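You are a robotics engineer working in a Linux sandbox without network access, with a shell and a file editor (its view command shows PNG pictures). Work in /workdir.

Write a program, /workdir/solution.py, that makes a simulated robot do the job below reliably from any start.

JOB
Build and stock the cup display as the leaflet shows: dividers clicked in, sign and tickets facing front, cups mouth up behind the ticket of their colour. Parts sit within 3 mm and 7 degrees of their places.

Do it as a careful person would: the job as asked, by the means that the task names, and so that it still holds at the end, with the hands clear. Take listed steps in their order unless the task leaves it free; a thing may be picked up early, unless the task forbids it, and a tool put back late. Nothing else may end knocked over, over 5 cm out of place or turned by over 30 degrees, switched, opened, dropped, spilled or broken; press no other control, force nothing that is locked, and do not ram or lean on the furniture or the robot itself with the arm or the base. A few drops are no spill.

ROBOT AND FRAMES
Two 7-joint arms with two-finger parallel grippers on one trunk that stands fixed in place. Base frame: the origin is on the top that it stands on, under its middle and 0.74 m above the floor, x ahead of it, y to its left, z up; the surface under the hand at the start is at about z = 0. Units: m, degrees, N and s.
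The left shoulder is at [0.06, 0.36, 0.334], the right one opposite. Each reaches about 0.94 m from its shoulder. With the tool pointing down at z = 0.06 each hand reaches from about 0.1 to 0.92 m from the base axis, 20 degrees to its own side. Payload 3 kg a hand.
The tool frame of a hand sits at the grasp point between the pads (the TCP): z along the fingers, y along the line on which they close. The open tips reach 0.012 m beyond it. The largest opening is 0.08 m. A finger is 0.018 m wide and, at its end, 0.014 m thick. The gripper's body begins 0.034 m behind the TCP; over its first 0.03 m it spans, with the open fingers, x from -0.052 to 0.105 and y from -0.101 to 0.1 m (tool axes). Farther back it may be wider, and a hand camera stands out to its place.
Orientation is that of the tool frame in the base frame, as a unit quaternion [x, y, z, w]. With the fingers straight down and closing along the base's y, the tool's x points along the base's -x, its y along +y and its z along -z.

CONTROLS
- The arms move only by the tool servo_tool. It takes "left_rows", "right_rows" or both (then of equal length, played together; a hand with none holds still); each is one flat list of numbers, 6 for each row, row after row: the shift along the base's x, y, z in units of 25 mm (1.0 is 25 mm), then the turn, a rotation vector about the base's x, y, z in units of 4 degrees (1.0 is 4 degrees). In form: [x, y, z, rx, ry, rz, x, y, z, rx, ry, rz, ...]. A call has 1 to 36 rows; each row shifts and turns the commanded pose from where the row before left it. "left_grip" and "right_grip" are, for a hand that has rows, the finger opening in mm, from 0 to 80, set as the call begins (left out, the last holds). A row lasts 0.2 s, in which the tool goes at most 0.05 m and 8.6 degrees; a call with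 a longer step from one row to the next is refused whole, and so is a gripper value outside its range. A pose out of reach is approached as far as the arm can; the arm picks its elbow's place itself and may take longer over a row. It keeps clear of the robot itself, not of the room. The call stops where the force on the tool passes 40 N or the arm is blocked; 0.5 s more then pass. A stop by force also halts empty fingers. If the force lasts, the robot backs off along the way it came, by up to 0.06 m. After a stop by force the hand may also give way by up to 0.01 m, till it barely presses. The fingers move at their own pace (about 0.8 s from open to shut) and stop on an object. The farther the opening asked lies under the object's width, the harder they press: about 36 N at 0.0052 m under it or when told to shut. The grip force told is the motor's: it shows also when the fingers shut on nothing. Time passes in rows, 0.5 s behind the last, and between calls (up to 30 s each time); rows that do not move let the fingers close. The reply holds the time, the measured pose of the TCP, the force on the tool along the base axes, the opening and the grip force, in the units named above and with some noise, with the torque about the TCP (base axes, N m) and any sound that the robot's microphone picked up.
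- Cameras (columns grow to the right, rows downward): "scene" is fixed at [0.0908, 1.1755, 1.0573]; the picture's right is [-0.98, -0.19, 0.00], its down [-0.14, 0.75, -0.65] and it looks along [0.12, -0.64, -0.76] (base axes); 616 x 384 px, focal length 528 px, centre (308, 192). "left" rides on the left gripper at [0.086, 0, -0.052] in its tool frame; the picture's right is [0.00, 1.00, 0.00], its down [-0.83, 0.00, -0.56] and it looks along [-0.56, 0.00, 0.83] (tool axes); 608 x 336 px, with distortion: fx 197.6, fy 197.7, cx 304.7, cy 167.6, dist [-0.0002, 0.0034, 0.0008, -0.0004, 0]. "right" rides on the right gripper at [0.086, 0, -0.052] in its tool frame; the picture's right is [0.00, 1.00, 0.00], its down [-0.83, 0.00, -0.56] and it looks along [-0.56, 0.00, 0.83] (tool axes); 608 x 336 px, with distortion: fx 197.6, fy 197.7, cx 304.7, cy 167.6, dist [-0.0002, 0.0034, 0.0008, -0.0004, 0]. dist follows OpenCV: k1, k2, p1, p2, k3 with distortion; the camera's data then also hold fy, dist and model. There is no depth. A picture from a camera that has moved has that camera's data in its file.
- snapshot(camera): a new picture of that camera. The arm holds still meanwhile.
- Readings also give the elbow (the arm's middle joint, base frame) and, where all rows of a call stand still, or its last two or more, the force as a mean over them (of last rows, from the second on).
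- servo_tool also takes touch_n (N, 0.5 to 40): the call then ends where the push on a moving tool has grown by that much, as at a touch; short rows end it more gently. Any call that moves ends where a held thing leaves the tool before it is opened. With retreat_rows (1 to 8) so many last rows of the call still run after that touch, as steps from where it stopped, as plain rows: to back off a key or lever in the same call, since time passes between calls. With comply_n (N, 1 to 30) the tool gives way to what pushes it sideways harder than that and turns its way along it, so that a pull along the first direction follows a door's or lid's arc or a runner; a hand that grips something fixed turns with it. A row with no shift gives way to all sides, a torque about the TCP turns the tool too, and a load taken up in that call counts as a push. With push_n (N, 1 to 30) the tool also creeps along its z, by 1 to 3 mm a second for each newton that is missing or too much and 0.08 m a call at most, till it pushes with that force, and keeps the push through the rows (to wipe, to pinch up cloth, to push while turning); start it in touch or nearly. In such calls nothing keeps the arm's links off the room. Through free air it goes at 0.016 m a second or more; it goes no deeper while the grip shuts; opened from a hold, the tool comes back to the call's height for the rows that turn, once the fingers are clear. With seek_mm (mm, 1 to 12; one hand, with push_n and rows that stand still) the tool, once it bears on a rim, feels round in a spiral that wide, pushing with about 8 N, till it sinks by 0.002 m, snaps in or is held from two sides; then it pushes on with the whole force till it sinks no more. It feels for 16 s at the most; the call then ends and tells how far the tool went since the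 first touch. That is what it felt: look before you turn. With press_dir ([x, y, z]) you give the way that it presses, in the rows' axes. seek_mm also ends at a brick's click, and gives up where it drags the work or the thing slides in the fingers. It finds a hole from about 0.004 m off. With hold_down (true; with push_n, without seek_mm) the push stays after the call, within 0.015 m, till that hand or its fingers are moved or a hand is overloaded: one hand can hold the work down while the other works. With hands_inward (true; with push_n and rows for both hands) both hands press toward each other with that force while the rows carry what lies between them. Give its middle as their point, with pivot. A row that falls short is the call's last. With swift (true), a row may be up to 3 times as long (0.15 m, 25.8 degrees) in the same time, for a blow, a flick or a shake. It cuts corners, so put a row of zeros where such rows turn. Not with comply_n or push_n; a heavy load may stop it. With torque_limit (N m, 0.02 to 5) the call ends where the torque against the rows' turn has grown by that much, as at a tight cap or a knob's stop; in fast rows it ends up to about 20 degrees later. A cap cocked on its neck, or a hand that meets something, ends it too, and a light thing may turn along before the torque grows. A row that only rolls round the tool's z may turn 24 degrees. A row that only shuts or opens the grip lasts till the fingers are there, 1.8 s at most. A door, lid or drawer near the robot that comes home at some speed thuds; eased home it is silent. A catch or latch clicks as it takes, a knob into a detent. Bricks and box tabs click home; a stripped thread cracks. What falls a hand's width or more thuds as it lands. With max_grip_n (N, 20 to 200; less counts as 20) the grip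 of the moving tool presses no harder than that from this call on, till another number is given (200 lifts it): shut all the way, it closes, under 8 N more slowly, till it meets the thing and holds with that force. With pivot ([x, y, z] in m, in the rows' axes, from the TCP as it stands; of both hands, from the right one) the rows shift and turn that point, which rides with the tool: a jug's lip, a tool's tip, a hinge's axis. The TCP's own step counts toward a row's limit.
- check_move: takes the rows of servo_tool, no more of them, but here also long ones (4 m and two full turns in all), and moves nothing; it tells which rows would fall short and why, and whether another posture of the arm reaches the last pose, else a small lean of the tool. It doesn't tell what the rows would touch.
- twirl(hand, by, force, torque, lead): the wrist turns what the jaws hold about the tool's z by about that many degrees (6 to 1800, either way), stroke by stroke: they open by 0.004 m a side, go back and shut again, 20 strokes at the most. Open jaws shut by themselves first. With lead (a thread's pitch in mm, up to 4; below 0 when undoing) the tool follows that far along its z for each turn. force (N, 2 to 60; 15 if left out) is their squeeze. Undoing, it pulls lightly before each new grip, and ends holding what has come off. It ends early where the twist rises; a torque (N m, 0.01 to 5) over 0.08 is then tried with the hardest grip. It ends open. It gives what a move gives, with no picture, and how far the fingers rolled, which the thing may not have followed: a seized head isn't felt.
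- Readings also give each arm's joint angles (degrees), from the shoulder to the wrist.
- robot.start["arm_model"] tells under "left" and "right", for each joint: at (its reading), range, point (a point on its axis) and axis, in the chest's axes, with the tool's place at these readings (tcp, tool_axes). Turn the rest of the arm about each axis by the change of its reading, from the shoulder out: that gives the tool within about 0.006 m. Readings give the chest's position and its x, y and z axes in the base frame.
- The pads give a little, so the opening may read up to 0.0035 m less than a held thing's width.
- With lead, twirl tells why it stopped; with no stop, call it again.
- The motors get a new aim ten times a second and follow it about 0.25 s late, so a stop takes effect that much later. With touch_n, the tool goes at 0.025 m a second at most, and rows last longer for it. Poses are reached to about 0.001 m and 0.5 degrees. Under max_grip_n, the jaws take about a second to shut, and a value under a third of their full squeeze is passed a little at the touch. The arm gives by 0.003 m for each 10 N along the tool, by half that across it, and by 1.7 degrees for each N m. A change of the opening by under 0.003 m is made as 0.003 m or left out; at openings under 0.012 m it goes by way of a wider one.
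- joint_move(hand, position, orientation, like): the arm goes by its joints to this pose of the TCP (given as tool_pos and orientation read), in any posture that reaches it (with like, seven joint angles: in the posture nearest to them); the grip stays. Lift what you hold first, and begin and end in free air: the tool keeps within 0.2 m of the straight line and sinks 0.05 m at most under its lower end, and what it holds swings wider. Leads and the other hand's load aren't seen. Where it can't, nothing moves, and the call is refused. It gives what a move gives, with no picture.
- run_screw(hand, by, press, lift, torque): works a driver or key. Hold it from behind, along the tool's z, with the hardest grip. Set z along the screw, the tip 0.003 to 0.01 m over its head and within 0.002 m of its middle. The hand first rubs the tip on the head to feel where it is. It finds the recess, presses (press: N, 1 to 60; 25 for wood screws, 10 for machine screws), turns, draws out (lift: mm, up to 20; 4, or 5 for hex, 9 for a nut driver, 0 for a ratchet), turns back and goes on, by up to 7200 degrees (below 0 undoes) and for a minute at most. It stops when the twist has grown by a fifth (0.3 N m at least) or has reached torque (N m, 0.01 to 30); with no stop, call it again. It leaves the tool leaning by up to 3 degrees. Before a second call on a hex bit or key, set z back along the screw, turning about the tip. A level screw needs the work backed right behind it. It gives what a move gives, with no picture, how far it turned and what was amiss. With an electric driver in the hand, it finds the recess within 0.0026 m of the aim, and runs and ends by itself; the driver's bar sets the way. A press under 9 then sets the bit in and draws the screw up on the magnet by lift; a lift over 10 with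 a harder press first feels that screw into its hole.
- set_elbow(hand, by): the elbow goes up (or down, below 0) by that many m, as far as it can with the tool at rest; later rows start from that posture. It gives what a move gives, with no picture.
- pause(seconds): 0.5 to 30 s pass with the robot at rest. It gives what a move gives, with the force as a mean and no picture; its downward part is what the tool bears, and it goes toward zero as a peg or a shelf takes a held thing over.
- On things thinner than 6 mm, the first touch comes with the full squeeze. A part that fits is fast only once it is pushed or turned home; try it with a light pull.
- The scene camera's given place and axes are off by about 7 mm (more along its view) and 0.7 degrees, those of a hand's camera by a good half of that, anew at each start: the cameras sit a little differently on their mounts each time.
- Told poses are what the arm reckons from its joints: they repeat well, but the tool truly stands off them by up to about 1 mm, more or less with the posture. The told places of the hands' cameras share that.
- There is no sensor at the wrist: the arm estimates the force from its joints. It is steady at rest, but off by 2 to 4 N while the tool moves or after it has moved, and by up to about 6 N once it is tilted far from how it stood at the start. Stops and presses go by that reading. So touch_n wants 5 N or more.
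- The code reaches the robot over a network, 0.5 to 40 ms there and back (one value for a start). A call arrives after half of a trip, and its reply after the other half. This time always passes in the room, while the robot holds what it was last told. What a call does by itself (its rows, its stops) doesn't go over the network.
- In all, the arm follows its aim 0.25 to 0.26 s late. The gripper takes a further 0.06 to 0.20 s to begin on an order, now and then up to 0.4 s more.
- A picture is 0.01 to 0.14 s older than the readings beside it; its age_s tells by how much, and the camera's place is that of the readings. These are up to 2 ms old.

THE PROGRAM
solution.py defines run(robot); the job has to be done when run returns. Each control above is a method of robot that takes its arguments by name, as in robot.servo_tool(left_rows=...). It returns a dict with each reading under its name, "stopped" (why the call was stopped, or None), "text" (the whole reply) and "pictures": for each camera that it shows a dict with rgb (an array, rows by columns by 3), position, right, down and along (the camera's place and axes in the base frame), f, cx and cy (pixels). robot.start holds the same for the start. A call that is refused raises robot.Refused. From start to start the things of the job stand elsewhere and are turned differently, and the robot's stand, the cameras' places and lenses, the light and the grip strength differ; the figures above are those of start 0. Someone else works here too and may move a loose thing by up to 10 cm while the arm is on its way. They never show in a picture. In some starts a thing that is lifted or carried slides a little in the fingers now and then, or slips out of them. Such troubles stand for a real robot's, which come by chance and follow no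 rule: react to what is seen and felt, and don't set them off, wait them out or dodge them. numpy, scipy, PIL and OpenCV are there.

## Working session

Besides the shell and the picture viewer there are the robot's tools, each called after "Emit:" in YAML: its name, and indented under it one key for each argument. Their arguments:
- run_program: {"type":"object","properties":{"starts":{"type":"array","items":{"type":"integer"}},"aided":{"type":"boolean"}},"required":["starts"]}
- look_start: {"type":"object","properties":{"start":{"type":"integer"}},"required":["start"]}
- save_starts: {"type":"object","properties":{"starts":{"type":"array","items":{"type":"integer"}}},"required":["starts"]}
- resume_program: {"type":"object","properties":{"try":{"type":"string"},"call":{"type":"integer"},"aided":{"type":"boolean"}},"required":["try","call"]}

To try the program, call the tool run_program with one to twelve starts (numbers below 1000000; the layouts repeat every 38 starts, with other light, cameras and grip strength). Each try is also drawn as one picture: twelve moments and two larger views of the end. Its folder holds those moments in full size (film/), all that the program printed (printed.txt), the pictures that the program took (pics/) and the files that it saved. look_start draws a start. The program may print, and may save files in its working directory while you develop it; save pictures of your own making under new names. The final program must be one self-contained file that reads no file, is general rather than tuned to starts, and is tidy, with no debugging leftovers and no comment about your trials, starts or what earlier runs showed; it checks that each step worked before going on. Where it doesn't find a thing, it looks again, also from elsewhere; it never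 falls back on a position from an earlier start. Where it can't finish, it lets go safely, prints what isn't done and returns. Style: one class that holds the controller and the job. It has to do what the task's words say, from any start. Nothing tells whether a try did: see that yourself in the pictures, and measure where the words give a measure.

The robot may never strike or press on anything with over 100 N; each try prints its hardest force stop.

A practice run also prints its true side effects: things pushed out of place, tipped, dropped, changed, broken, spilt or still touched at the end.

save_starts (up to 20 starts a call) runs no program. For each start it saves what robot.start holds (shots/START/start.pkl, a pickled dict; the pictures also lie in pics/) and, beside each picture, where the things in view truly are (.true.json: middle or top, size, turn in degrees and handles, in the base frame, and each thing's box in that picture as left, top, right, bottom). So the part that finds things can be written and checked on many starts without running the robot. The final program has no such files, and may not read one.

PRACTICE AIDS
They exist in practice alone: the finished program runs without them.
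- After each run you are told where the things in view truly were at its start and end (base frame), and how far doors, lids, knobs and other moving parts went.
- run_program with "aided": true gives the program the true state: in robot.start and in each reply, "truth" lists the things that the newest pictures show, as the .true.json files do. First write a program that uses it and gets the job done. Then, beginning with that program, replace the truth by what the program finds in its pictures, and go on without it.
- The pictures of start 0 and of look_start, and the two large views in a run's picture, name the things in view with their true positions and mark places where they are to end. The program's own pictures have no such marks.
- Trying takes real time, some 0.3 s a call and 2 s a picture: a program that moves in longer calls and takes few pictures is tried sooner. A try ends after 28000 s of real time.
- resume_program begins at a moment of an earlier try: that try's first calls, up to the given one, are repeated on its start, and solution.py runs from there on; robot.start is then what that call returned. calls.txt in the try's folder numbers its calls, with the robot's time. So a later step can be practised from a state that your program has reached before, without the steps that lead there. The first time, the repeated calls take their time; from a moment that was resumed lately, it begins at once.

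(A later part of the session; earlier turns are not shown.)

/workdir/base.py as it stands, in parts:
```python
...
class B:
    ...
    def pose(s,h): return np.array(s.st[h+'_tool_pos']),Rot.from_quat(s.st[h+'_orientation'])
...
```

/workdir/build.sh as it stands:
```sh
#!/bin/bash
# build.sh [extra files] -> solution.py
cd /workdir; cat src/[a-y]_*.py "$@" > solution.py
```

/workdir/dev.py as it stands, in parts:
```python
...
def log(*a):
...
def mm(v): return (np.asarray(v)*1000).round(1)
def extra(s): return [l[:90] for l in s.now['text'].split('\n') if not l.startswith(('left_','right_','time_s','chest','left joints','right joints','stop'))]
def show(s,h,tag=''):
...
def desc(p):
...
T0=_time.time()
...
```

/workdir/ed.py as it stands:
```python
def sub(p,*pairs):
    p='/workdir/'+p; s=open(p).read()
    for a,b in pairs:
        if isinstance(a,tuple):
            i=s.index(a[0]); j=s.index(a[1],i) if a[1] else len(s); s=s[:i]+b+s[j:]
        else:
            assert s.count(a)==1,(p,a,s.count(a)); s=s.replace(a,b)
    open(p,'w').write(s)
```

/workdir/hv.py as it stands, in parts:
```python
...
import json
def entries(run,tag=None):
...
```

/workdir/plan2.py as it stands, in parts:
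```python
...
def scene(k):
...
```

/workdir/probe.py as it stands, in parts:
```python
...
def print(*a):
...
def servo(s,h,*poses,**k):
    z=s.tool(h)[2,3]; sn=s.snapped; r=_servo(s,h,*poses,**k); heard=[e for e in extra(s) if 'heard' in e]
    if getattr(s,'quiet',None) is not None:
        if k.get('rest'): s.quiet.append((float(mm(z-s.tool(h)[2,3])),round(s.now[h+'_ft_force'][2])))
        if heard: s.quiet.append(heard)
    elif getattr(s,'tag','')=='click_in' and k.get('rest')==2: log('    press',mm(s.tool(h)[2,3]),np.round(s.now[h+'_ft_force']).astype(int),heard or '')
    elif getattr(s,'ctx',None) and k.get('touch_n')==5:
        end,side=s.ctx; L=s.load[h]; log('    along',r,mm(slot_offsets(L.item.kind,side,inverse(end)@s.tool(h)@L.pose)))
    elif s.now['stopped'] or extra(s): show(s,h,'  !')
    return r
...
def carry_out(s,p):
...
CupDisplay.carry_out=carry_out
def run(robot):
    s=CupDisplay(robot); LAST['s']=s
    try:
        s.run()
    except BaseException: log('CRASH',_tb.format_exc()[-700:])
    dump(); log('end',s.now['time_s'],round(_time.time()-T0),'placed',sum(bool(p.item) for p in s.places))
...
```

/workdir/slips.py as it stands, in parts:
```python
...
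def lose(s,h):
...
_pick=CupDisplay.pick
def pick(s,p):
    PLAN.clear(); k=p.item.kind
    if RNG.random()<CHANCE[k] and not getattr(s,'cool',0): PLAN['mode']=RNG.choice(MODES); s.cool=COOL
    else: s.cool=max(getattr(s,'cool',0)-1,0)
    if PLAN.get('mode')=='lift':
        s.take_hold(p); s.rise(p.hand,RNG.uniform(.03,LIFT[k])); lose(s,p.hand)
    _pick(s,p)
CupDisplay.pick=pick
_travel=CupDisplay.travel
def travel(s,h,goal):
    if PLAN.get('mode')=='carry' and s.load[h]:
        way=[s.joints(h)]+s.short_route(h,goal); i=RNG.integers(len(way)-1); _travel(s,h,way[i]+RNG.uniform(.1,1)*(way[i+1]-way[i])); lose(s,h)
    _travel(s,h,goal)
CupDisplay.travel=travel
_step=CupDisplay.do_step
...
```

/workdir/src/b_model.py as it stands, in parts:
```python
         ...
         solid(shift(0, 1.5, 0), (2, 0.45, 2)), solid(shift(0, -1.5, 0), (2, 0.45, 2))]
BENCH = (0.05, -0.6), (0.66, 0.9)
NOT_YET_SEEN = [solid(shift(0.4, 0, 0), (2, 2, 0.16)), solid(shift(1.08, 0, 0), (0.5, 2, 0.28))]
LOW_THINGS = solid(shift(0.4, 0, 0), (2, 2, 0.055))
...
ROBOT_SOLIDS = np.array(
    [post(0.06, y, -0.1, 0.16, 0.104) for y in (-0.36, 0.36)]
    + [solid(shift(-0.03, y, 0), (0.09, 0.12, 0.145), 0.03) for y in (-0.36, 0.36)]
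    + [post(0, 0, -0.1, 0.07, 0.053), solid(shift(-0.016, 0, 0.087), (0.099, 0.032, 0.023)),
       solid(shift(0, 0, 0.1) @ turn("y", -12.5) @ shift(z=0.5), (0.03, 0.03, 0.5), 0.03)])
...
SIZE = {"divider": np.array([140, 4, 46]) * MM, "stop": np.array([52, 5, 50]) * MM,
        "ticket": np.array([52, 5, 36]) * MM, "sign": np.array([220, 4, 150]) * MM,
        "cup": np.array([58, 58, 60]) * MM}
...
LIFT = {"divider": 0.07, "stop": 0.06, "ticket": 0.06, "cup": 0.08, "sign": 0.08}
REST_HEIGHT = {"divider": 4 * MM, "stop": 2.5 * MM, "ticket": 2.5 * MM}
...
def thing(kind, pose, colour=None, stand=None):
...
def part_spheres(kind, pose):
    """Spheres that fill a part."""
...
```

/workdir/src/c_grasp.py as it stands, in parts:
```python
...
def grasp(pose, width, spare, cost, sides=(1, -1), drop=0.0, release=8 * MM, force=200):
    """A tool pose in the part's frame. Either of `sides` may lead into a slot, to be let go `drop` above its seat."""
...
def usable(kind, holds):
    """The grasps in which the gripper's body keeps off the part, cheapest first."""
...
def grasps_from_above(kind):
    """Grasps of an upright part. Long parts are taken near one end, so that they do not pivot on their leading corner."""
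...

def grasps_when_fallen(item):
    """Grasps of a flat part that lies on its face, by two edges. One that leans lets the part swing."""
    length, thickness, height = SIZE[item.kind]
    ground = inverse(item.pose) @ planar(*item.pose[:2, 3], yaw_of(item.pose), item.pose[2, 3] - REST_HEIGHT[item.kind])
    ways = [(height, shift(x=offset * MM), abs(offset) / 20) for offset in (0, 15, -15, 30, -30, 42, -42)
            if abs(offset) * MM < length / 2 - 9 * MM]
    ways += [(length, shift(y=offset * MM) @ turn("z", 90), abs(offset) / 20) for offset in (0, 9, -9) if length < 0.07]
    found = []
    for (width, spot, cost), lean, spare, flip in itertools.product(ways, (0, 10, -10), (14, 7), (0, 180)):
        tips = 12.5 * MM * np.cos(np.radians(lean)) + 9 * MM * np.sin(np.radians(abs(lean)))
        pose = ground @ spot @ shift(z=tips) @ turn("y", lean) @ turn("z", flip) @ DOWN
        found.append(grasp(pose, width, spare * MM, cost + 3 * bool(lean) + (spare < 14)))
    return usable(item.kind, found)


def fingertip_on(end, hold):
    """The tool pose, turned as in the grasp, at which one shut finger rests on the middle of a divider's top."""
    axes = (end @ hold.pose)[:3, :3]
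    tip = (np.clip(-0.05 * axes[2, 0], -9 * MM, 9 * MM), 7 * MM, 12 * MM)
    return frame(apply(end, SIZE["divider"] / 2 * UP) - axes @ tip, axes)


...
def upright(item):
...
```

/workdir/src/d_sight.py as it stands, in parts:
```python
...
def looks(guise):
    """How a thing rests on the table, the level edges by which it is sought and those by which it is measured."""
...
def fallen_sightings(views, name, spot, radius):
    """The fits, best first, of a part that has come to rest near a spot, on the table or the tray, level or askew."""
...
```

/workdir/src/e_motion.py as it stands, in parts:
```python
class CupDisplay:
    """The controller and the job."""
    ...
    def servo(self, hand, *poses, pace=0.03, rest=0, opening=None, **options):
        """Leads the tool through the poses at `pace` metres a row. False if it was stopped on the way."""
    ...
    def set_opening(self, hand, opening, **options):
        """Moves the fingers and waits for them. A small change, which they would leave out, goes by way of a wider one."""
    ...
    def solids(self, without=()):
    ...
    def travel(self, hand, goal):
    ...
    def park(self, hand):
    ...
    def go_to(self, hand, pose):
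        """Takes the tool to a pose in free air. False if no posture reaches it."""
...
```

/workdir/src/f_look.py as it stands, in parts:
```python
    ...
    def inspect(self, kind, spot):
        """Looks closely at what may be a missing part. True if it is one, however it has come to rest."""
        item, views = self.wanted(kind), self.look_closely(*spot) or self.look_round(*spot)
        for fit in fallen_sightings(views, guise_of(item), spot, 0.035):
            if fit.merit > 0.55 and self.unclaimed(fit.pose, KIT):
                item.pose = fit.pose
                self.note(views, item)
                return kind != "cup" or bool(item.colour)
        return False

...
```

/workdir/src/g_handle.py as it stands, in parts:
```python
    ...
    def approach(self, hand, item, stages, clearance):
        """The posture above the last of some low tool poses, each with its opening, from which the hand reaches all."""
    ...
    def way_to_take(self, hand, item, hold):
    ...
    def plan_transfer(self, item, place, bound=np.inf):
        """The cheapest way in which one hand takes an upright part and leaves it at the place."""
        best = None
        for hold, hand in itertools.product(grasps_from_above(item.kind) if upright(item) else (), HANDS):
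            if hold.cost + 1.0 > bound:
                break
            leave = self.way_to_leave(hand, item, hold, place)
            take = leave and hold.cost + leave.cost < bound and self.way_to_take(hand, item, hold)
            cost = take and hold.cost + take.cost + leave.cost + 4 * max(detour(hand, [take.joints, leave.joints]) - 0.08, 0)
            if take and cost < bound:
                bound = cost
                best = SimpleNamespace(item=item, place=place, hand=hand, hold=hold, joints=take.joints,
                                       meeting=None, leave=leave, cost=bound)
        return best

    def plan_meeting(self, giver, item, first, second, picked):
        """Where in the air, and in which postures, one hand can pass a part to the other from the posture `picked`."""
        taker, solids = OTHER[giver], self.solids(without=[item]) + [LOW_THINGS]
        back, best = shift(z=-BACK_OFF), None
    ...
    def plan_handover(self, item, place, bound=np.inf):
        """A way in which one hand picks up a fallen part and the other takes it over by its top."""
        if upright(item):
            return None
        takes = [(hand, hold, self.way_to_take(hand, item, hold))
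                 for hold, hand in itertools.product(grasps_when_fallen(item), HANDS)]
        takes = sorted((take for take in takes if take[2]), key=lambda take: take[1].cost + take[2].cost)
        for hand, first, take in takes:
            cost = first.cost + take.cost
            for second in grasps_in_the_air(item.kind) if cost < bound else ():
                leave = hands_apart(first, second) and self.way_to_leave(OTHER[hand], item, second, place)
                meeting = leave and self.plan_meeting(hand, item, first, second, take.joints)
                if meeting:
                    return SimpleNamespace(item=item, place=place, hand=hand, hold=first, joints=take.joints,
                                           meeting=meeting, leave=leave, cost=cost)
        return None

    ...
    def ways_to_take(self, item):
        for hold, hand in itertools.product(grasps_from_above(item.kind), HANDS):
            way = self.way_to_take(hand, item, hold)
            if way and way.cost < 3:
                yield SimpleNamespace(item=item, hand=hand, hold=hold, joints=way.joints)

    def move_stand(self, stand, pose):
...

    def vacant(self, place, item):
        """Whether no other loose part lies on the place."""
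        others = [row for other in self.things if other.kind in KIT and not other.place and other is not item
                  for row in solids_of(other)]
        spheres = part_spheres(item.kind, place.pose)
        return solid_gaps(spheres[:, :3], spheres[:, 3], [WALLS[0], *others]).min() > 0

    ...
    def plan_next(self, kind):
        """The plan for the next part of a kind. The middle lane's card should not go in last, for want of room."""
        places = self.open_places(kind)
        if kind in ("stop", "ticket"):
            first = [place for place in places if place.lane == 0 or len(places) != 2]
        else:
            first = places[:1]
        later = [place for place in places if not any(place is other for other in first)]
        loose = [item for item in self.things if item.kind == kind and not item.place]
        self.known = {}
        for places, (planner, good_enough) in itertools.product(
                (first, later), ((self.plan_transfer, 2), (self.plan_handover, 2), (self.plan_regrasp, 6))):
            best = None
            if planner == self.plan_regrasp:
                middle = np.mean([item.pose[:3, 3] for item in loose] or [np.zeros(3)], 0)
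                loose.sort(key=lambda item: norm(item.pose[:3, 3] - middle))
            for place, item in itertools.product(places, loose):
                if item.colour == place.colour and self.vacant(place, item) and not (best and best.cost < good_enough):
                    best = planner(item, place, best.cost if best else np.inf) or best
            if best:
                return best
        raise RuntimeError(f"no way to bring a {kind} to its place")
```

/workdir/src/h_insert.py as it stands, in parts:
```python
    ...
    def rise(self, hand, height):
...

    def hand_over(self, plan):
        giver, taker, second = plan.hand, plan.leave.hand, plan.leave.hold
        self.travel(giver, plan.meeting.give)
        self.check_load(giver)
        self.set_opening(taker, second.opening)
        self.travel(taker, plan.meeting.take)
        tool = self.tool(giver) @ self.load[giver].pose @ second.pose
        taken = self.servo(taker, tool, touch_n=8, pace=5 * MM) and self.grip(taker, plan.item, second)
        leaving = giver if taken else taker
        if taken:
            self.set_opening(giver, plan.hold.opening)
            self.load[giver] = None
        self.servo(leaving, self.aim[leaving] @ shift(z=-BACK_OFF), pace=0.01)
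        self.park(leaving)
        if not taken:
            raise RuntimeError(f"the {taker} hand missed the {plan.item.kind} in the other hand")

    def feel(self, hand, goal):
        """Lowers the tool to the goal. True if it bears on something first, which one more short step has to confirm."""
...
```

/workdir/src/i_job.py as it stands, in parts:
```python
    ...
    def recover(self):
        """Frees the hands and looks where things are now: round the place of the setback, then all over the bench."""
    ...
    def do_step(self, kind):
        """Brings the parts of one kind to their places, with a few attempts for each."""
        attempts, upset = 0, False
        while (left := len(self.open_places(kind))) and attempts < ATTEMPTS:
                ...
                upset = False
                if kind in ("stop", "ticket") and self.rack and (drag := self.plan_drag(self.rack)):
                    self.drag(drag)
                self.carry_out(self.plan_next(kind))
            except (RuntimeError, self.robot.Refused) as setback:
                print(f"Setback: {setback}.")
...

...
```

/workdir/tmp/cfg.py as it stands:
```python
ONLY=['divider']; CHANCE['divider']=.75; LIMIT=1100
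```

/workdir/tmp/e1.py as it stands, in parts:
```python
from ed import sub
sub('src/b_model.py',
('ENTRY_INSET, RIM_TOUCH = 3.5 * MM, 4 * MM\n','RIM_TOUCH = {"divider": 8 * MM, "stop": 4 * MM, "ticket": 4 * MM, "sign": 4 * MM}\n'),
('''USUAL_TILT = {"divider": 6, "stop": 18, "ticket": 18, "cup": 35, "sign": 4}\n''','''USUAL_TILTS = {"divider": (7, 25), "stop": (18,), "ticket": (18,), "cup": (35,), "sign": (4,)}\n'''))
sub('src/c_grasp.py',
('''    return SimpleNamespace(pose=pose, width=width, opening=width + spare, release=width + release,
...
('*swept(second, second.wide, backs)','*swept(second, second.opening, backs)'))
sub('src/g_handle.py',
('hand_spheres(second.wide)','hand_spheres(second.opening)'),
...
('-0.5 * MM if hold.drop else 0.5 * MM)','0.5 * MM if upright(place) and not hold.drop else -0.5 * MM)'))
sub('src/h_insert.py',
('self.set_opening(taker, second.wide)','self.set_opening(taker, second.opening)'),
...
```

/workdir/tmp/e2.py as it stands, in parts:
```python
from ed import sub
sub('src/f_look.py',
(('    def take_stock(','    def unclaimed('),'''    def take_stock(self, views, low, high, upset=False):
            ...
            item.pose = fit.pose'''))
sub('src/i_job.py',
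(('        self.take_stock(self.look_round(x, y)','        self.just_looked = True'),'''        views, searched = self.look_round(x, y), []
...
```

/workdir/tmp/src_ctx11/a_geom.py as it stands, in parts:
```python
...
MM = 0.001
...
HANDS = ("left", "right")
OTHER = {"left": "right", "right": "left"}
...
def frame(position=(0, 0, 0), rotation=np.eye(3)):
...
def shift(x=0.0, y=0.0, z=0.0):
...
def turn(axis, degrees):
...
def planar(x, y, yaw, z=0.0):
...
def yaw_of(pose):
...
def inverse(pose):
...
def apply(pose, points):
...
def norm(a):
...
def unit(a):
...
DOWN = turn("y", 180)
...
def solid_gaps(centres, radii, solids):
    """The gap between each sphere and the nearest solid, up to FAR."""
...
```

```bash
cd /workdir && cat > tmp/e3.py <<'EOF'
from ed import sub
sub('src/f_look.py',('if fit.merit > 0.55 and','if fit.merit > 0.5 and'))
sub('src/c_grasp.py',
(('def grasps_when_fallen(','def fingertip_on('),'''def grasps_when_fallen(item):
    """Grasps of a flat part that lies about level on its face, by two edges. One that leans lets the part swing."""
    length, thickness, height = SIZE[item.kind]
    ways = [(height, shift(x=offset * MM), 0, abs(offset) / 20) for offset in (0, 15, -15, 30, -30, 42, -42)
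            if abs(offset) * MM < length / 2 - 9 * MM and abs(item.pose[2, 2]) < 0.25]
    ways += [(length, shift(z=offset * MM), 90, abs(offset) / 20) for offset in (0, 9, -9)
             if length < 0.07 and abs(item.pose[2, 0]) < 0.2]
    found = []
    for (width, spot, heading, cost), lean, spare, flip in itertools.product(ways, (0, 10, -10), (14, 7), (0, 180)):
        x, y, z = (item.pose @ spot)[:3, 3]
        z += 12.5 * MM * np.cos(np.radians(lean)) + 9 * MM * np.sin(np.radians(abs(lean))) - REST_HEIGHT[item.kind]
        tool = planar(x, y, yaw_of(item.pose) + heading, z) @ turn("y", lean) @ turn("z", flip) @ DOWN
        found.append(grasp(inverse(item.pose) @ tool, width, spare * MM, cost + 3 * bool(lean) + (spare < 14)))
    return usable(item.kind, found)


'''))
sub('src/g_handle.py',
('''        for hold, hand in itertools.product(grasps_from_above(item.kind), HANDS):
            way = self.way_to_take(hand, item, hold)
            if way and way.cost < 3:
                yield SimpleNamespace(item=item, hand=hand, hold=hold, joints=way.joints)
''','''        for hold, hand in itertools.product(grasps_from_above(item.kind) if upright(item) else grasps_when_fallen(item), HANDS):
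            way = self.way_to_take(hand, item, hold)
            if way and way.cost < 3:
                yield SimpleNamespace(item=item, hand=hand, hold=hold, joints=way.joints, cost=hold.cost + way.cost)
'''),
('''        takes = [(hand, hold, self.way_to_take(hand, item, hold))
                 for hold, hand in itertools.product(grasps_when_fallen(item), HANDS)]
''','''        takes = [(hand, hold, self.way_to_take(hand, item, hold))
                 for hold, hand in itertools.product(grasps_when_fallen(item), HANDS)]
'''),
('''    def vacant(''','''    def plan_sweep(self, item):
        """If a fallen part leans or is hemmed in, a way to slide it under the fingertips onto the open table."""
        self.known = {}
        if upright(item) or item.kind not in REST_HEIGHT or next(self.ways_to_take(item), None):
            return None
        others, points = self.solids(without=[item])[1:], part_spheres(item.kind, item.pose)[:, :3]
        downhill = -np.clip(item.pose[2, :3] / (0.15, 1, 0.4), -1, 1) * SIZE[item.kind] * (0.2, 0, 0.3)
        x, y, z = apply(item.pose, downhill)

        def gaps(step):
            return solid_gaps(points + np.linspace(0 * step, step, 33)[:, None], 0.0, others).min(1)

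        steps = [apply(turn("z", angle), (distance, 0, 0))
                 for distance in (0.05, 0.08, 0.12, 0.16, 0.2) for angle in range(0, 360, 30)]
        steps = [step for step in steps if gaps(step).min() > min(gaps(step)[0], 2 * MM) - 1 * MM
                 and solid_gaps((points + step) * (1, 1, 0), 0.0, [*others, *ROBOT_SOLIDS]).min() > 0.028]
        for step in sorted(steps, key=lambda step: norm(step) - 4 * gaps(0.02 * unit(step))[-1]):
            tools = [planar(x, y, yaw, z + 14 * MM) @ DOWN for yaw in range(0, 360, 45)]
            ways = [SimpleNamespace(item=item, hand=hand, tool=tool, step=step, **vars(way))
                    for tool, hand in itertools.product(tools, HANDS)
                    if (way := self.approach(hand, item, [(frame(share * step) @ tool, 0) for share in (1, 0.5, 0)], 0))]
            if ways:
                return min(ways, key=lambda way: way.cost)
        return None

    def loose(self, kind):
        return [item for item in self.things if item.kind == kind and not item.place]

    def vacant('''),
('''        loose = [item for item in self.things if item.kind == kind and not item.place]
        self.known = {}
''','''        loose, self.known = self.loose(kind), {}
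'''))
sub('src/h_insert.py',
('''    def hand_over(''','''    def sweep(self, plan):
        hand = plan.hand
        self.at_work = plan.item.pose[:2, 3] + plan.step[:2] / 2
        self.park(OTHER[hand])
        self.set_opening(hand, 0, max_grip_n=200)
        self.travel(hand, plan.joints)
        if self.servo(hand, shift(z=0.025) @ plan.tool, touch_n=8) and self.feel(hand, shift(z=-4 * MM) @ plan.tool):
            self.servo(hand, frame(plan.step) @ self.aim[hand], pace=4 * MM, push_n=8, press_dir=[0, 0, -1])
        self.rise(hand, LIFT[plan.item.kind])
        self.recover()

    def hand_over('''))
sub('src/i_job.py',
('''                if kind in ("stop", "ticket") and self.rack''','''                if attempts % 2 == 1 and (sweep := next(filter(None, map(self.plan_sweep, self.loose(kind))), None)):
                    self.sweep(sweep)
                if kind in ("stop", "ticket") and self.rack'''))
EOF
python tmp/e3.py; sed -i 's/if attempts % 2 == 1 and (sweep := \(.*\)):$/if sweep := \1:/' src/i_job.py; grep -n "sweep" src/i_job.py; cat plan2.py | head -40; cat mock.py | head -40; grep -n "SLIP\|RECOVER" runs/051_start12/log.txt runs/051_start26/log.txt | cut -c1-160 | head
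```

```text
39:                if sweep := next(filter(None, map(self.plan_sweep, self.loose(kind))), None):
40:                    self.sweep(sweep)
"plan2.py <layouts> [-v] [kind]: plans from the surveyed things of earlier runs"
import sys,json,time,glob,re; sys.path.insert(0,'/workdir')
from solution import *
import solution as S, mock
def surveyed(k):
    for f in sorted(glob.glob('/workdir/runs/0[3-9]*/meta.json'))[::-1]:
        if int(re.search(r'start(\d+)',f).group(1))%38==k:
            for m in json.load(open(f)):
                if isinstance(m,dict) and len(m.get('things',[]))>=20 and not any(t[3] for t in m['things']): return m['things']
def scene(k):
    s=CupDisplay(mock.Mock(S,k)); s.things=[thing(a,np.array(p),c) for a,c,p,_ in surveyed(k)]
    s.tray=s.things[0]; s.rack=next(t for t in s.things if t.kind=='rack')
    for t in s.things:
        if t.kind in('stop','ticket'): t.stand=s.rack
    s.fixtures=[TABLE,*WALLS,solid(shift(.615,s.tray.pose[1,3]+.1,.133)@turn('y',35.6)@shift(.05),(.06,.22,.17))]
    s.places=places_in(s.tray.pose); s.park('left'); s.park('right'); return s
def play(s,kind,verbose=False):
    o=[]
    while any(t.kind==kind and not t.place for t in s.things) and len(o)<14:
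        d=kind in('stop','ticket') and s.plan_drag(s.rack)
        if d: o.append('DRAG'); s.move_stand(s.rack,frame(d.step)@s.rack.pose)
        try: p=s.plan_next(kind)
        except RuntimeError as e: o.append('FAIL'); s.things=[t for t in s.things if t.kind!=kind or t.place]; break
        if verbose: print(desc(p))
        p.item.pose=p.leave.end; p.item.stand=None
        if any(p.place is q for q in s.places): p.place.item=p.item; p.item.place=p.place; o.append(('H' if p.meeting else '')+('e' if p.leave.hold.drop else '')+'%.1f'%p.cost)
        else: o.append('Hstand' if p.meeting else 'stand' if upright(p.item) else 'lay')
    return kind[0]+':'+','.join(o)
if __name__=='__main__':
    for k in [int(a) for a in sys.argv[1:] if a.isdigit()]:
        s=scene(k); t0=time.time(); only=[a for a in sys.argv if a in SIZE] or KIT
        print(k,'y%.2f'%s.tray.pose[1,3],*[play(s,kind,'-v' in sys.argv) for kind in only],'t',round(time.time()-t0),flush=True)
import pickle, numpy as np
from scipy.spatial.transform import Rotation
class Mock:
    class Refused(Exception): pass
    def __init__(s,S,start):
        s.S=S; s.start=pickle.load(open(f'/workdir/shots/{start}/start.pkl','rb')); s.st=dict(s.start); s.calls=0; s.jm=0
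        s.q={h:np.radians(S.READING_SIGN*np.array(s.st[h+'_joint angles'])+S.READING_ZERO) for h in S.HANDS}
    def out(s,stopped=None):
        S=s.S; s.st=dict(s.st); s.calls+=1
        for h in S.HANDS:
            T=S.tool_pose(h,s.q[h]); s.st[h+'_tool_pos']=T[:3,3]; s.st[h+'_orientation']=Rotation.from_matrix(T[:3,:3]).as_quat()
            s.st[h+'_joint angles']=(np.degrees(s.q[h])-S.READING_ZERO)*S.READING_SIGN
        s.st['stopped']=stopped; s.st['text']=''; return s.st
    def joint_move(s,hand,position,orientation,like):
        s.jm+=1; s.q[hand]=np.radians(s.S.READING_SIGN*np.array(like)+s.S.READING_ZERO); return s.out()
    def servo_tool(s,**k):
        S=s.S
        for h in S.HANDS:
            if h+'_grip' in k: s.st[h+'_width']=k[h+'_grip']/1000
            for r in np.reshape(k.get(h+'_rows',[]),(-1,6)):
                T=S.tool_pose(h,s.q[h]); T[:3,3]+=r[:3]*.025; T[:3,:3]=Rotation.from_rotvec(r[3:]*4,degrees=True).as_matrix()@T[:3,:3]
                s.q[h]=S.follow(h,s.q[h],T,1)[0][0]
        return s.out()
    def snapshot(s,camera): return s.out()
runs/051_start12/log.txt:4:   SLIP divider carry [266.2 188.5 111.3]
runs/051_start12/log.txt:6:  RECOVER 129s Setback: a divider slipped out of the right hand.  [('r', array([289.5, 198.4, 124.9]), np.float64(14.3))]
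runs/051_start12/log.txt:22:   SLIP divider carry [292.2 297.2 144.5]
runs/051_start12/log.txt:24:  RECOVER 229s Setback: a divider slipped out of the right hand.  [('r', array([292.3, 297.5, 153.2]), np.float64(56.1))]
runs/051_start12/log.txt:44:  RECOVER 368s Setback: the left hand missed the divider in the other hand.  [('r', array([372. , -26.7, 343.7]), np.float64(45.3))]
runs/051_start12/log.txt:46:  RECOVER 373s Setback: there is nowhere to leave the divider.  [('r', array([371.3, -26.8, 394. ]), np.float64(45.3))]
runs/051_start12/log.txt:48:  RECOVER 377s Setback: there is nowhere to leave the divider.  []
runs/051_start12/log.txt:50:  RECOVER 381s Setback: there is nowhere to leave the divider.  []
runs/051_start12/log.txt:52:  RECOVER 386s Setback: there is nowhere to leave the divider.  []
runs/051_start12/log.txt:54:  RECOVER 390s Setback: there is nowhere to leave the divider.  []
```

```bash
cd /workdir && ./build.sh dev.py && cat > sw.py <<'EOF'
from hv import *
from plan2 import scene
import time
for run,i in (('051_start1',33),('051_start1',41),('051_start12',21),('051_start26',27),('051_start3',35),('051_start3',39)):
    V=entries(run); v=V[i]; s=scene(int(run.split('start')[1]))
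    p=[np.array(p) for k,c,p,raw in v.m['truth'] if k=='divider' and raw[1] not in (0,96)][0]
    f=fallen_sightings(V[i:i+3],'divider',p[:2,3],.035)[0]
    s.things=[t for t in v.things]; 
    for t in s.things: t.place=t.place or None
    s.things=[t for t in s.things if not(t.kind=='divider' and norm(t.pose[:3,3]-p[:3,3])<.03)]
    it=thing('divider',f.pose); s.things.append(it); t0=time.time()
    w=s.plan_sweep(it); T=s.tray.pose
    print(run,'rel',mm(apply(inverse(T),f.pose[:3,3])),'yaw%.0f'%yaw_of(f.pose),'zaxis',f.pose[:3,2].round(2),'sweep',w and (w.hand,mm(w.step),mm(w.tool[:3,3]-f.pose[:3,3]),round(w.cost,1)),'%.1fs'%(time.time()-t0))
    if w: it.pose=planar(*(it.pose[:2,3]+w.step[:2]),yaw_of(it.pose))@looks('lying divider').rest; s.known={}
    t0=time.time(); p=s.plan_handover(it,s.places[3]); print('    ',desc(p),'%.1fs'%(time.time()-t0))
EOF
python sw.py
```

```text
051_start1 rel [ 76.  154.3  15.8] yaw60 zaxis [ 0.84 -0.48  0.25] sweep None 0.0s
     None 1.5s
051_start1 rel [ 88.3 147.5  19.9] yaw58 zaxis [ 0.73 -0.44  0.52] sweep ('left', array([-60. , 103.9,   0. ]), array([-7.6, 10.1,  6.8]), np.float64(0.8)) 0.1s
     None 9.2s
051_start12 rel [-31.  147.8  12.5] yaw11 zaxis [ 0.16 -0.88  0.45] sweep None 0.0s
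     None 0.0s
051_start26 rel [ -73.4 -211.    13.1] yaw-43 zaxis [ 0.65  0.74 -0.18] sweep None 0.0s
     divider  [228.9 118.9] r w46 lean100 at[-1,-8,-1] op60 -> w4 lean12 at[40,0,14] op78 to [301.6 435.1] side1 c1.0 0.2s
051_start3 rel [ 84.1 159.   14.3] yaw-132 zaxis [ 0.72 -0.65  0.24] sweep None 0.0s
     None 7.2s
051_start3 rel [ 94.3 151.9  16.5] yaw-136 zaxis [ 0.64 -0.65  0.41] sweep ('right', array([-40. ,  69.3,   0. ]), array([-2.3, 15.2,  7.9]), np.float64(0.6)) 0.1s
     divider  [356.1 351.3] r w46 lean96 at[0,8,0] op60 -> w4 lean24 at[40,0,14] op78 to [301.9 235.1] side1 c1.1 0.7s
```

```bash
cd /workdir && sed -i 's/    t0=time.time(); p=s.plan_handover(it,s.places\[3\]); print/    t0=time.time(); p=s.plan_handover(it,s.places[3]) or s.plan_regrasp(it,s.places[3]); print/' sw.py && cat >> sw.py <<'EOF'
    if run=='051_start12':
        others, points = s.solids(without=[it])[1:], part_spheres(it.kind, it.pose)[:, :3]
        for a in range(0,360,30):
            step=apply(turn('z',a),(.08,0,0)); g=solid_gaps(points + np.linspace(0 * step, step, 33)[:, None], 0.0, others).min(1)
            print(a,mm(g[0]),mm(g.min()),mm(solid_gaps((points + step) * (1, 1, 0), 0.0, [*others, *ROBOT_SOLIDS]).min()))
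        print([(t.kind,mm(t.pose[:2,3]).round().tolist()) for t in s.things if norm(t.pose[:2,3]-it.pose[:2,3])<.3])
EOF
python sw.py
```

```text
051_start1 rel [ 76.  154.3  15.8] yaw60 zaxis [ 0.84 -0.48  0.25] sweep None 0.0s
     None 18.9s
051_start1 rel [ 88.3 147.5  19.9] yaw58 zaxis [ 0.73 -0.44  0.52] sweep ('left', array([-60. , 103.9,   0. ]), array([-7.6, 10.1,  6.8]), np.float64(0.8)) 0.1s
     divider  [330.3 581.3] l w46 lean96 at[0,8,0] op60 -> w4 lean36 at[-40,0,21] op78 to [302.  509.9] side0 c3.5 11.2s
051_start12 rel [-31.  147.8  12.5] yaw11 zaxis [ 0.16 -0.88  0.45] sweep None 0.0s
     None 2.1s
0 0.1 -4.9 -0.0
30 0.1 -5.1 -0.0
60 0.1 -4.5 -0.0
90 0.1 -4.9 -0.2
120 0.1 -4.9 -0.2
150 0.1 0.1 6.4
180 0.1 0.1 8.8
210 0.1 -7.5 -0.0
240 0.1 -7.9 -0.0
270 0.1 -8.0 -0.0
300 0.1 -8.0 -0.0
330 0.1 -7.0 -0.0
[('tray', [302.0, 30.0]), ('holder', [429.0, 319.0]), ('sign', [426.0, 320.0]), ('divider', [213.0, 376.0]), ('divider', [292.0, 296.0]), ('divider', [276.0, 258.0]), ('divider', [271.0, 178.0])]
051_start26 rel [ -73.4 -211.    13.1] yaw-43 zaxis [ 0.65  0.74 -0.18] sweep None 0.0s
     divider  [228.9 118.9] r w46 lean100 at[-1,-8,-1] op60 -> w4 lean12 at[40,0,14] op78 to [301.6 435.1] side1 c1.0 0.2s
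051_start3 rel [ 84.1 159.   14.3] yaw-132 zaxis [ 0.72 -0.65  0.24] sweep None 0.0s
     divider  [386.  289.2] r w46 lean76 at[15,-9,2] op60 -> w4 lean36 at[-40,0,21] op62 to [452.  130.2] side0 c5.9 58.3s
051_start3 rel [ 94.3 151.9  16.5] yaw-136 zaxis [ 0.64 -0.65  0.41] sweep ('right', array([-40. ,  69.3,   0. ]), array([-2.3, 15.2,  7.9]), np.float64(0.6)) 0.1s
     divider  [356.1 351.3] r w46 lean96 at[0,8,0] op60 -> w4 lean24 at[40,0,14] op78 to [301.9 235.1] side1 c1.1 0.7s
```

```bash
cd /workdir && cat > tmp/e4.py <<'EOF'
from ed import sub
sub('src/g_handle.py',
('''grasps_from_above(item.kind) if upright(item) else grasps_when_fallen(item), HANDS):
            way = self.way_to_take(hand, item, hold)
            if way and way.cost < 3:
                yield SimpleNamespace(item=item, hand=hand, hold=hold, joints=way.joints, cost=hold.cost + way.cost)''',
'''grasps_from_above(item.kind), HANDS):
            way = self.way_to_take(hand, item, hold)
            if way and way.cost < 3:
                yield SimpleNamespace(item=item, hand=hand, hold=hold, joints=way.joints)'''),
('''        """If a fallen part leans or is hemmed in, a way to slide it under the fingertips onto the open table."""
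        self.known = {}
        if upright(item) or item.kind not in REST_HEIGHT or next(self.ways_to_take(item), None):
            return None
''','''        """A way to slide a fallen flat part under the fingertips onto the open table, away from what it leans on."""
        if upright(item) or item.kind not in REST_HEIGHT:
            return None
'''),
('''        for step in sorted(steps, key=lambda step: norm(step) - 4 * gaps(0.02 * unit(step))[-1]):
''','''        for step in sorted(steps, key=lambda step: norm(step) - 4 * gaps(0.02 * unit(step))[-1]
                           + 0.3 * norm(step + (x, y, 0) - WITHIN_REACH)):
'''),
('''    def loose(self, kind):
        return [item for item in self.things if item.kind == kind and not item.place]

''',''),
(('''        loose, self.known = self.loose(kind), {}''','''        for places, (planner'''),'''        loose = [item for item in self.things if item.kind == kind and not item.place]
        self.known = {}
        for item in loose:
            if abs(item.pose[2, 2]) > 0.2 and (sweep := self.plan_sweep(item)):
                return sweep
'''),
('''                return best
        raise''','''                return best
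        for item in loose:
            if sweep := self.plan_sweep(item):
                return sweep
        raise'''),
('''ways = [SimpleNamespace(item=item, hand=hand, tool=tool, step=step, **vars(way))''','''ways = [SimpleNamespace(item=item, hand=hand, hold=None, tool=tool, step=step, **vars(way))'''))
sub('src/b_model.py',('''BENCH = (0.05, -0.6), (0.66, 0.9)\n''','''BENCH, WITHIN_REACH = ((0.05, -0.6), (0.66, 0.9)), np.array([0.38, 0, 0])\n'''))
sub('src/i_job.py',
('''                if sweep := next(filter(None, map(self.plan_sweep, self.loose(kind))), None):
                    self.sweep(sweep)
''',''),
('''                self.carry_out(self.plan_next(kind))
''','''                plan = self.plan_next(kind)
                if plan.hold:
                    self.carry_out(plan)
                else:
                    self.sweep(plan)
'''))
sub('probe.py',('''def run(robot):''','''_sweep=CupDisplay.sweep
def sweep(s,p):
    log(f"[{s.now['time_s']:.0f}s {_time.time()-T0:.0f}r] SWEEP",p.item.kind,mm(p.item.pose[:3,3]),p.item.pose[:3,2].round(2),p.hand,mm(p.step)); return _sweep(s,p)
CupDisplay.sweep=sweep
_ft=CupDisplay.follow_tray
def follow_tray(s,v):
    p=s.tray.pose; _ft(s,v)
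    if s.tray.pose is not p: log('    TRAY',mm(p[:2,3]),'->',mm(s.tray.pose[:2,3]),'%.1f'%yaw_of(s.tray.pose))
CupDisplay.follow_tray=follow_tray
def run(robot):'''),
("    elif s.now['stopped'] or extra(s): show(s,h,'  !')","    elif s.now['stopped'] or extra(s) or 'push_n' in k: show(s,h,'  !')"))
EOF
python tmp/e4.py; ./build.sh dev.py probe.py; cat smoke.py | head -30; grep -n "joint_move\|servo" runs/051_start3/calls.txt | wc -l; grep -n "SLIP\|RECOVER\|truth\|^\[" runs/051_start3/log.txt | cut -c1-170 | head -20; head -3 runs/051_start3/calls.txt | cut -c1-200
```

```text
"smoke.py run start: kinematic mock that replays the nearest recorded picture"
import sys,os,inspect; sys.path.insert(0,'/workdir')
import numpy as np, solution as S, mock, data
from sight import told
class M(mock.Mock):
    def snapshot(s,camera):
        T=S.tool_pose(camera,s.q[camera])@S.CAMERA
        d=min((d for h,d in s.P if h==camera),key=lambda d:np.abs(told(d)-T).sum()+int(d["name"].split("_")[0])*2e-4); '-v' in sys.argv and print(camera,T[:3,3].round(3),told(d)[:3,3].round(3),np.abs(told(d)-T).sum().round(3)); return {'pictures':{camera:d}}
    def servo_tool(s,**k):
        for h in S.HANDS:
            if k.get(h+'_grip')==0:
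                f=next((f.frame for f in inspect.stack(0) if f.function=='grip'),None)
                if f: k[h+'_grip']=f.f_locals['hold'].width*1000
        s.st['time_s']+=1
        if k.get('touch_n')==5 and np.random.rand()<.3:
            return s.out('touch')
        r=super().servo_tool(**k); r['text']='heard: snap' if k.get('rest',1) and np.random.rand()<.3 else ''; return r
np.random.seed(1); os.makedirs('/workdir/tmp/smoke',exist_ok=True); os.chdir('/workdir/tmp/smoke')
m=M(S,int(sys.argv[2])); m.P=data.pictures(sys.argv[1]); S.LIMIT=1e9; S.run(m)
395
2:[88s 191r] divider  [298.7 389.6] r w4 lean0 at[-25,0,14] op20 to [302.1  25.1] side-1 c1.9
4:   SLIP divider lift [299.  388.8  89. ]
6:  RECOVER 129s Setback: a divider slipped out of the right hand.  [('r', array([274.1, 390. , 103.2]), np.float64(14.0))]
7:    truth divider None [298. 390.  23.] (-92.0, 0) off 38.1 now 0.9
9:[145s 258r] divider  [276. 359.] r w4 lean0 at[25,0,14] op13 to [302.1  25.1] side1 c1.7
19:[206s 349r] divider  [298.7 389.5] r w4 lean0 at[25,0,14] op20 to [302.   95.1] side1 c0.7
30:[262s 447r] divider  [295.8 466.9] l w4 lean24 at[25,0,14] op20 to [301.9 165.1] side1 c2.4
32:   SLIP divider lift [294.9 467.5  64.9]
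34:  RECOVER 288s Setback: a divider slipped out of the left hand.  [('l', array([315.1, 452.7,  77.9]), np.float64(14.0))]
36:[305s 495r] divider  [295.6 467.6] l w4 lean36 at[15,0,14] op20 to [301.9 165.1] side1 c2.8
47:[366s 566r] divider  [262.6 294.1] r w46 lean96 at[0,-8,0] op53 -> w4 lean24 at[40,0,14] op20 to [301.9 235.1] side1 c2.5
50:   SLIP divider carry [365.9 283.5 174.5]
52:  RECOVER 397s Setback: a divider slipped out of the right hand.  [('r', array([366.7, 280.9, 182.9]), np.float64(56.0))]
53:    truth divider None [386. 289.  14.] (128.0, 75) off 150.5 now 10.4
55:[413s 614r] divider  [386.7 291.6] r w46 lean96 at[0,-8,0] op60 -> w4 lean24 at[40,0,14] op20 to [301.9 235.1] side1 c1.1
59:  RECOVER 437s Setback: the right hand missed a divider.  [('r', array([387.1, 290.6,  82.9]), np.float64(59.8))]
60:    truth divider None [396. 282.  16.] (127.0, 69) off 17.7 now 12.2
62:[455s 657r] divider  [396.8 283.8] r w46 lean96 at[0,-8,0] op60 -> w4 lean24 at[40,0,14] op20 to [301.9 235.1] side1 c1.1
66:  RECOVER 478s Setback: the right hand missed a divider.  [('r', array([396.4, 283.3,  82.2]), np.float64(60.2))]
67:    truth divider None [350. 354.   4.] (-47.0, 96) off 84.4 now 0.2
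1 1.9 s joint_move
2 4.0 s joint_move
3 4.7 s servo_tool
```

```bash
cd /workdir && python - <<'EOF'
from ed import sub
sub('slips.py',('''    _pick(s,p)
''','''    _pick(s,p)
    if PLAN.get('mode')=='edge':
        for _ in range(40):
            x,y=[(RNG.uniform(-.11,.1),RNG.choice([-1,1])*RNG.uniform(.11,.15)),(RNG.uniform(.08,.12),RNG.uniform(-.13,.13))][int(RNG.random()<.3)]
            P=s.tray.pose@planar(x,y,RNG.uniform(0,360),.125)@shift(*-p.item.pose[:3,3])@p.item.pose
            if s.go_to(p.hand,P@p.hold.pose): lose(s,p.hand)
        PLAN.clear()
'''))
EOF
echo "ONLY=['divider']; CHANCE['divider']=.8; MODES=['edge']; LIMIT=1000" > tmp/cfg.py; ./build.sh dev.py probe.py; timeout 900 python smoke.py 050_start112 36 2>&1 | tail -3; ls runs | grep "050\|048" | tr '\n' ' '; tail -5 tmp/smoke/log.txt | cut -c1-300
```

```text
Still running in the background as job /tmp/bash_jobs.1000/ec980cef9368 (pid 13998).
```

```bash
cd /workdir && tail -12 tmp/smoke/log.txt | cut -c1-200; grep -c . tmp/smoke/log.txt; grep "CRASH" -A8 tmp/smoke/log.txt | head; kill -- -$(cat /tmp/bash_jobs.1000/ec980cef9368/pid)
```

```text
  ! l [282.7  46.7 131.6] e [0. 0. 0.] [-0. -0. -0.] F [0 0 0] w 80.0  ['']
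  ! l [282.7 111.6 131.6] e [0. 0. 0.] [-0.  0.  0.] F [0 0 0] w 80.0  ['']
  ! l [282.7 111.6 131.6] e [0. 0. 0.] [-0.  0.  0.] F [0 0 0] w 80.0  ['heard: snap']
  ! l [250.3  79.1 131.6] e [0. 0. 0.] [-0.  0. -0.] F [0 0 0] w 80.0  ['heard: snap']
  ! l [250.3  79.1 131.6] e [0. 0. 0.] [-0.  0. -0.] F [0 0 0] w 80.0  ['']
      close divider 3 [283.  79.] [([248, 85, 42], 0, 0.28)]
  ! r [282.7  -9.7 131.6] e [-0. -0. -0.] [ 0.  0. -0.] F [0 0 0] w 80.0  ['']
  ! r [282.7  -9.7 131.6] e [-0. -0. -0.] [ 0.  0. -0.] F [0 0 0] w 80.0  ['']
  ! l [282.7  55.2 131.6] e [-0.  0. -0.] [0. 0. 0.] F [0 0 0] w 80.0  ['']
  ! l [282.7  55.2 131.6] e [-0.  0. -0.] [0. 0. 0.] F [0 0 0] w 80.0  ['']
  ! l [250.3  22.7 131.6] e [0. 0. 0.] [-0.  0.  0.] F [0 0 0] w 80.0  ['heard: snap']
  ! l [250.3  22.7 131.6] e [0. 0. 0.] [-0.  0.  0.] F [0 0 0] w 80.0  ['']
1998
```

```bash
cd /workdir && ./build.sh dev.py probe.py slips.py tmp/cfg.py && python -c "import solution" && python -m pyflakes solution.py 2>/dev/null | head -5
```

```text
(no output)
```

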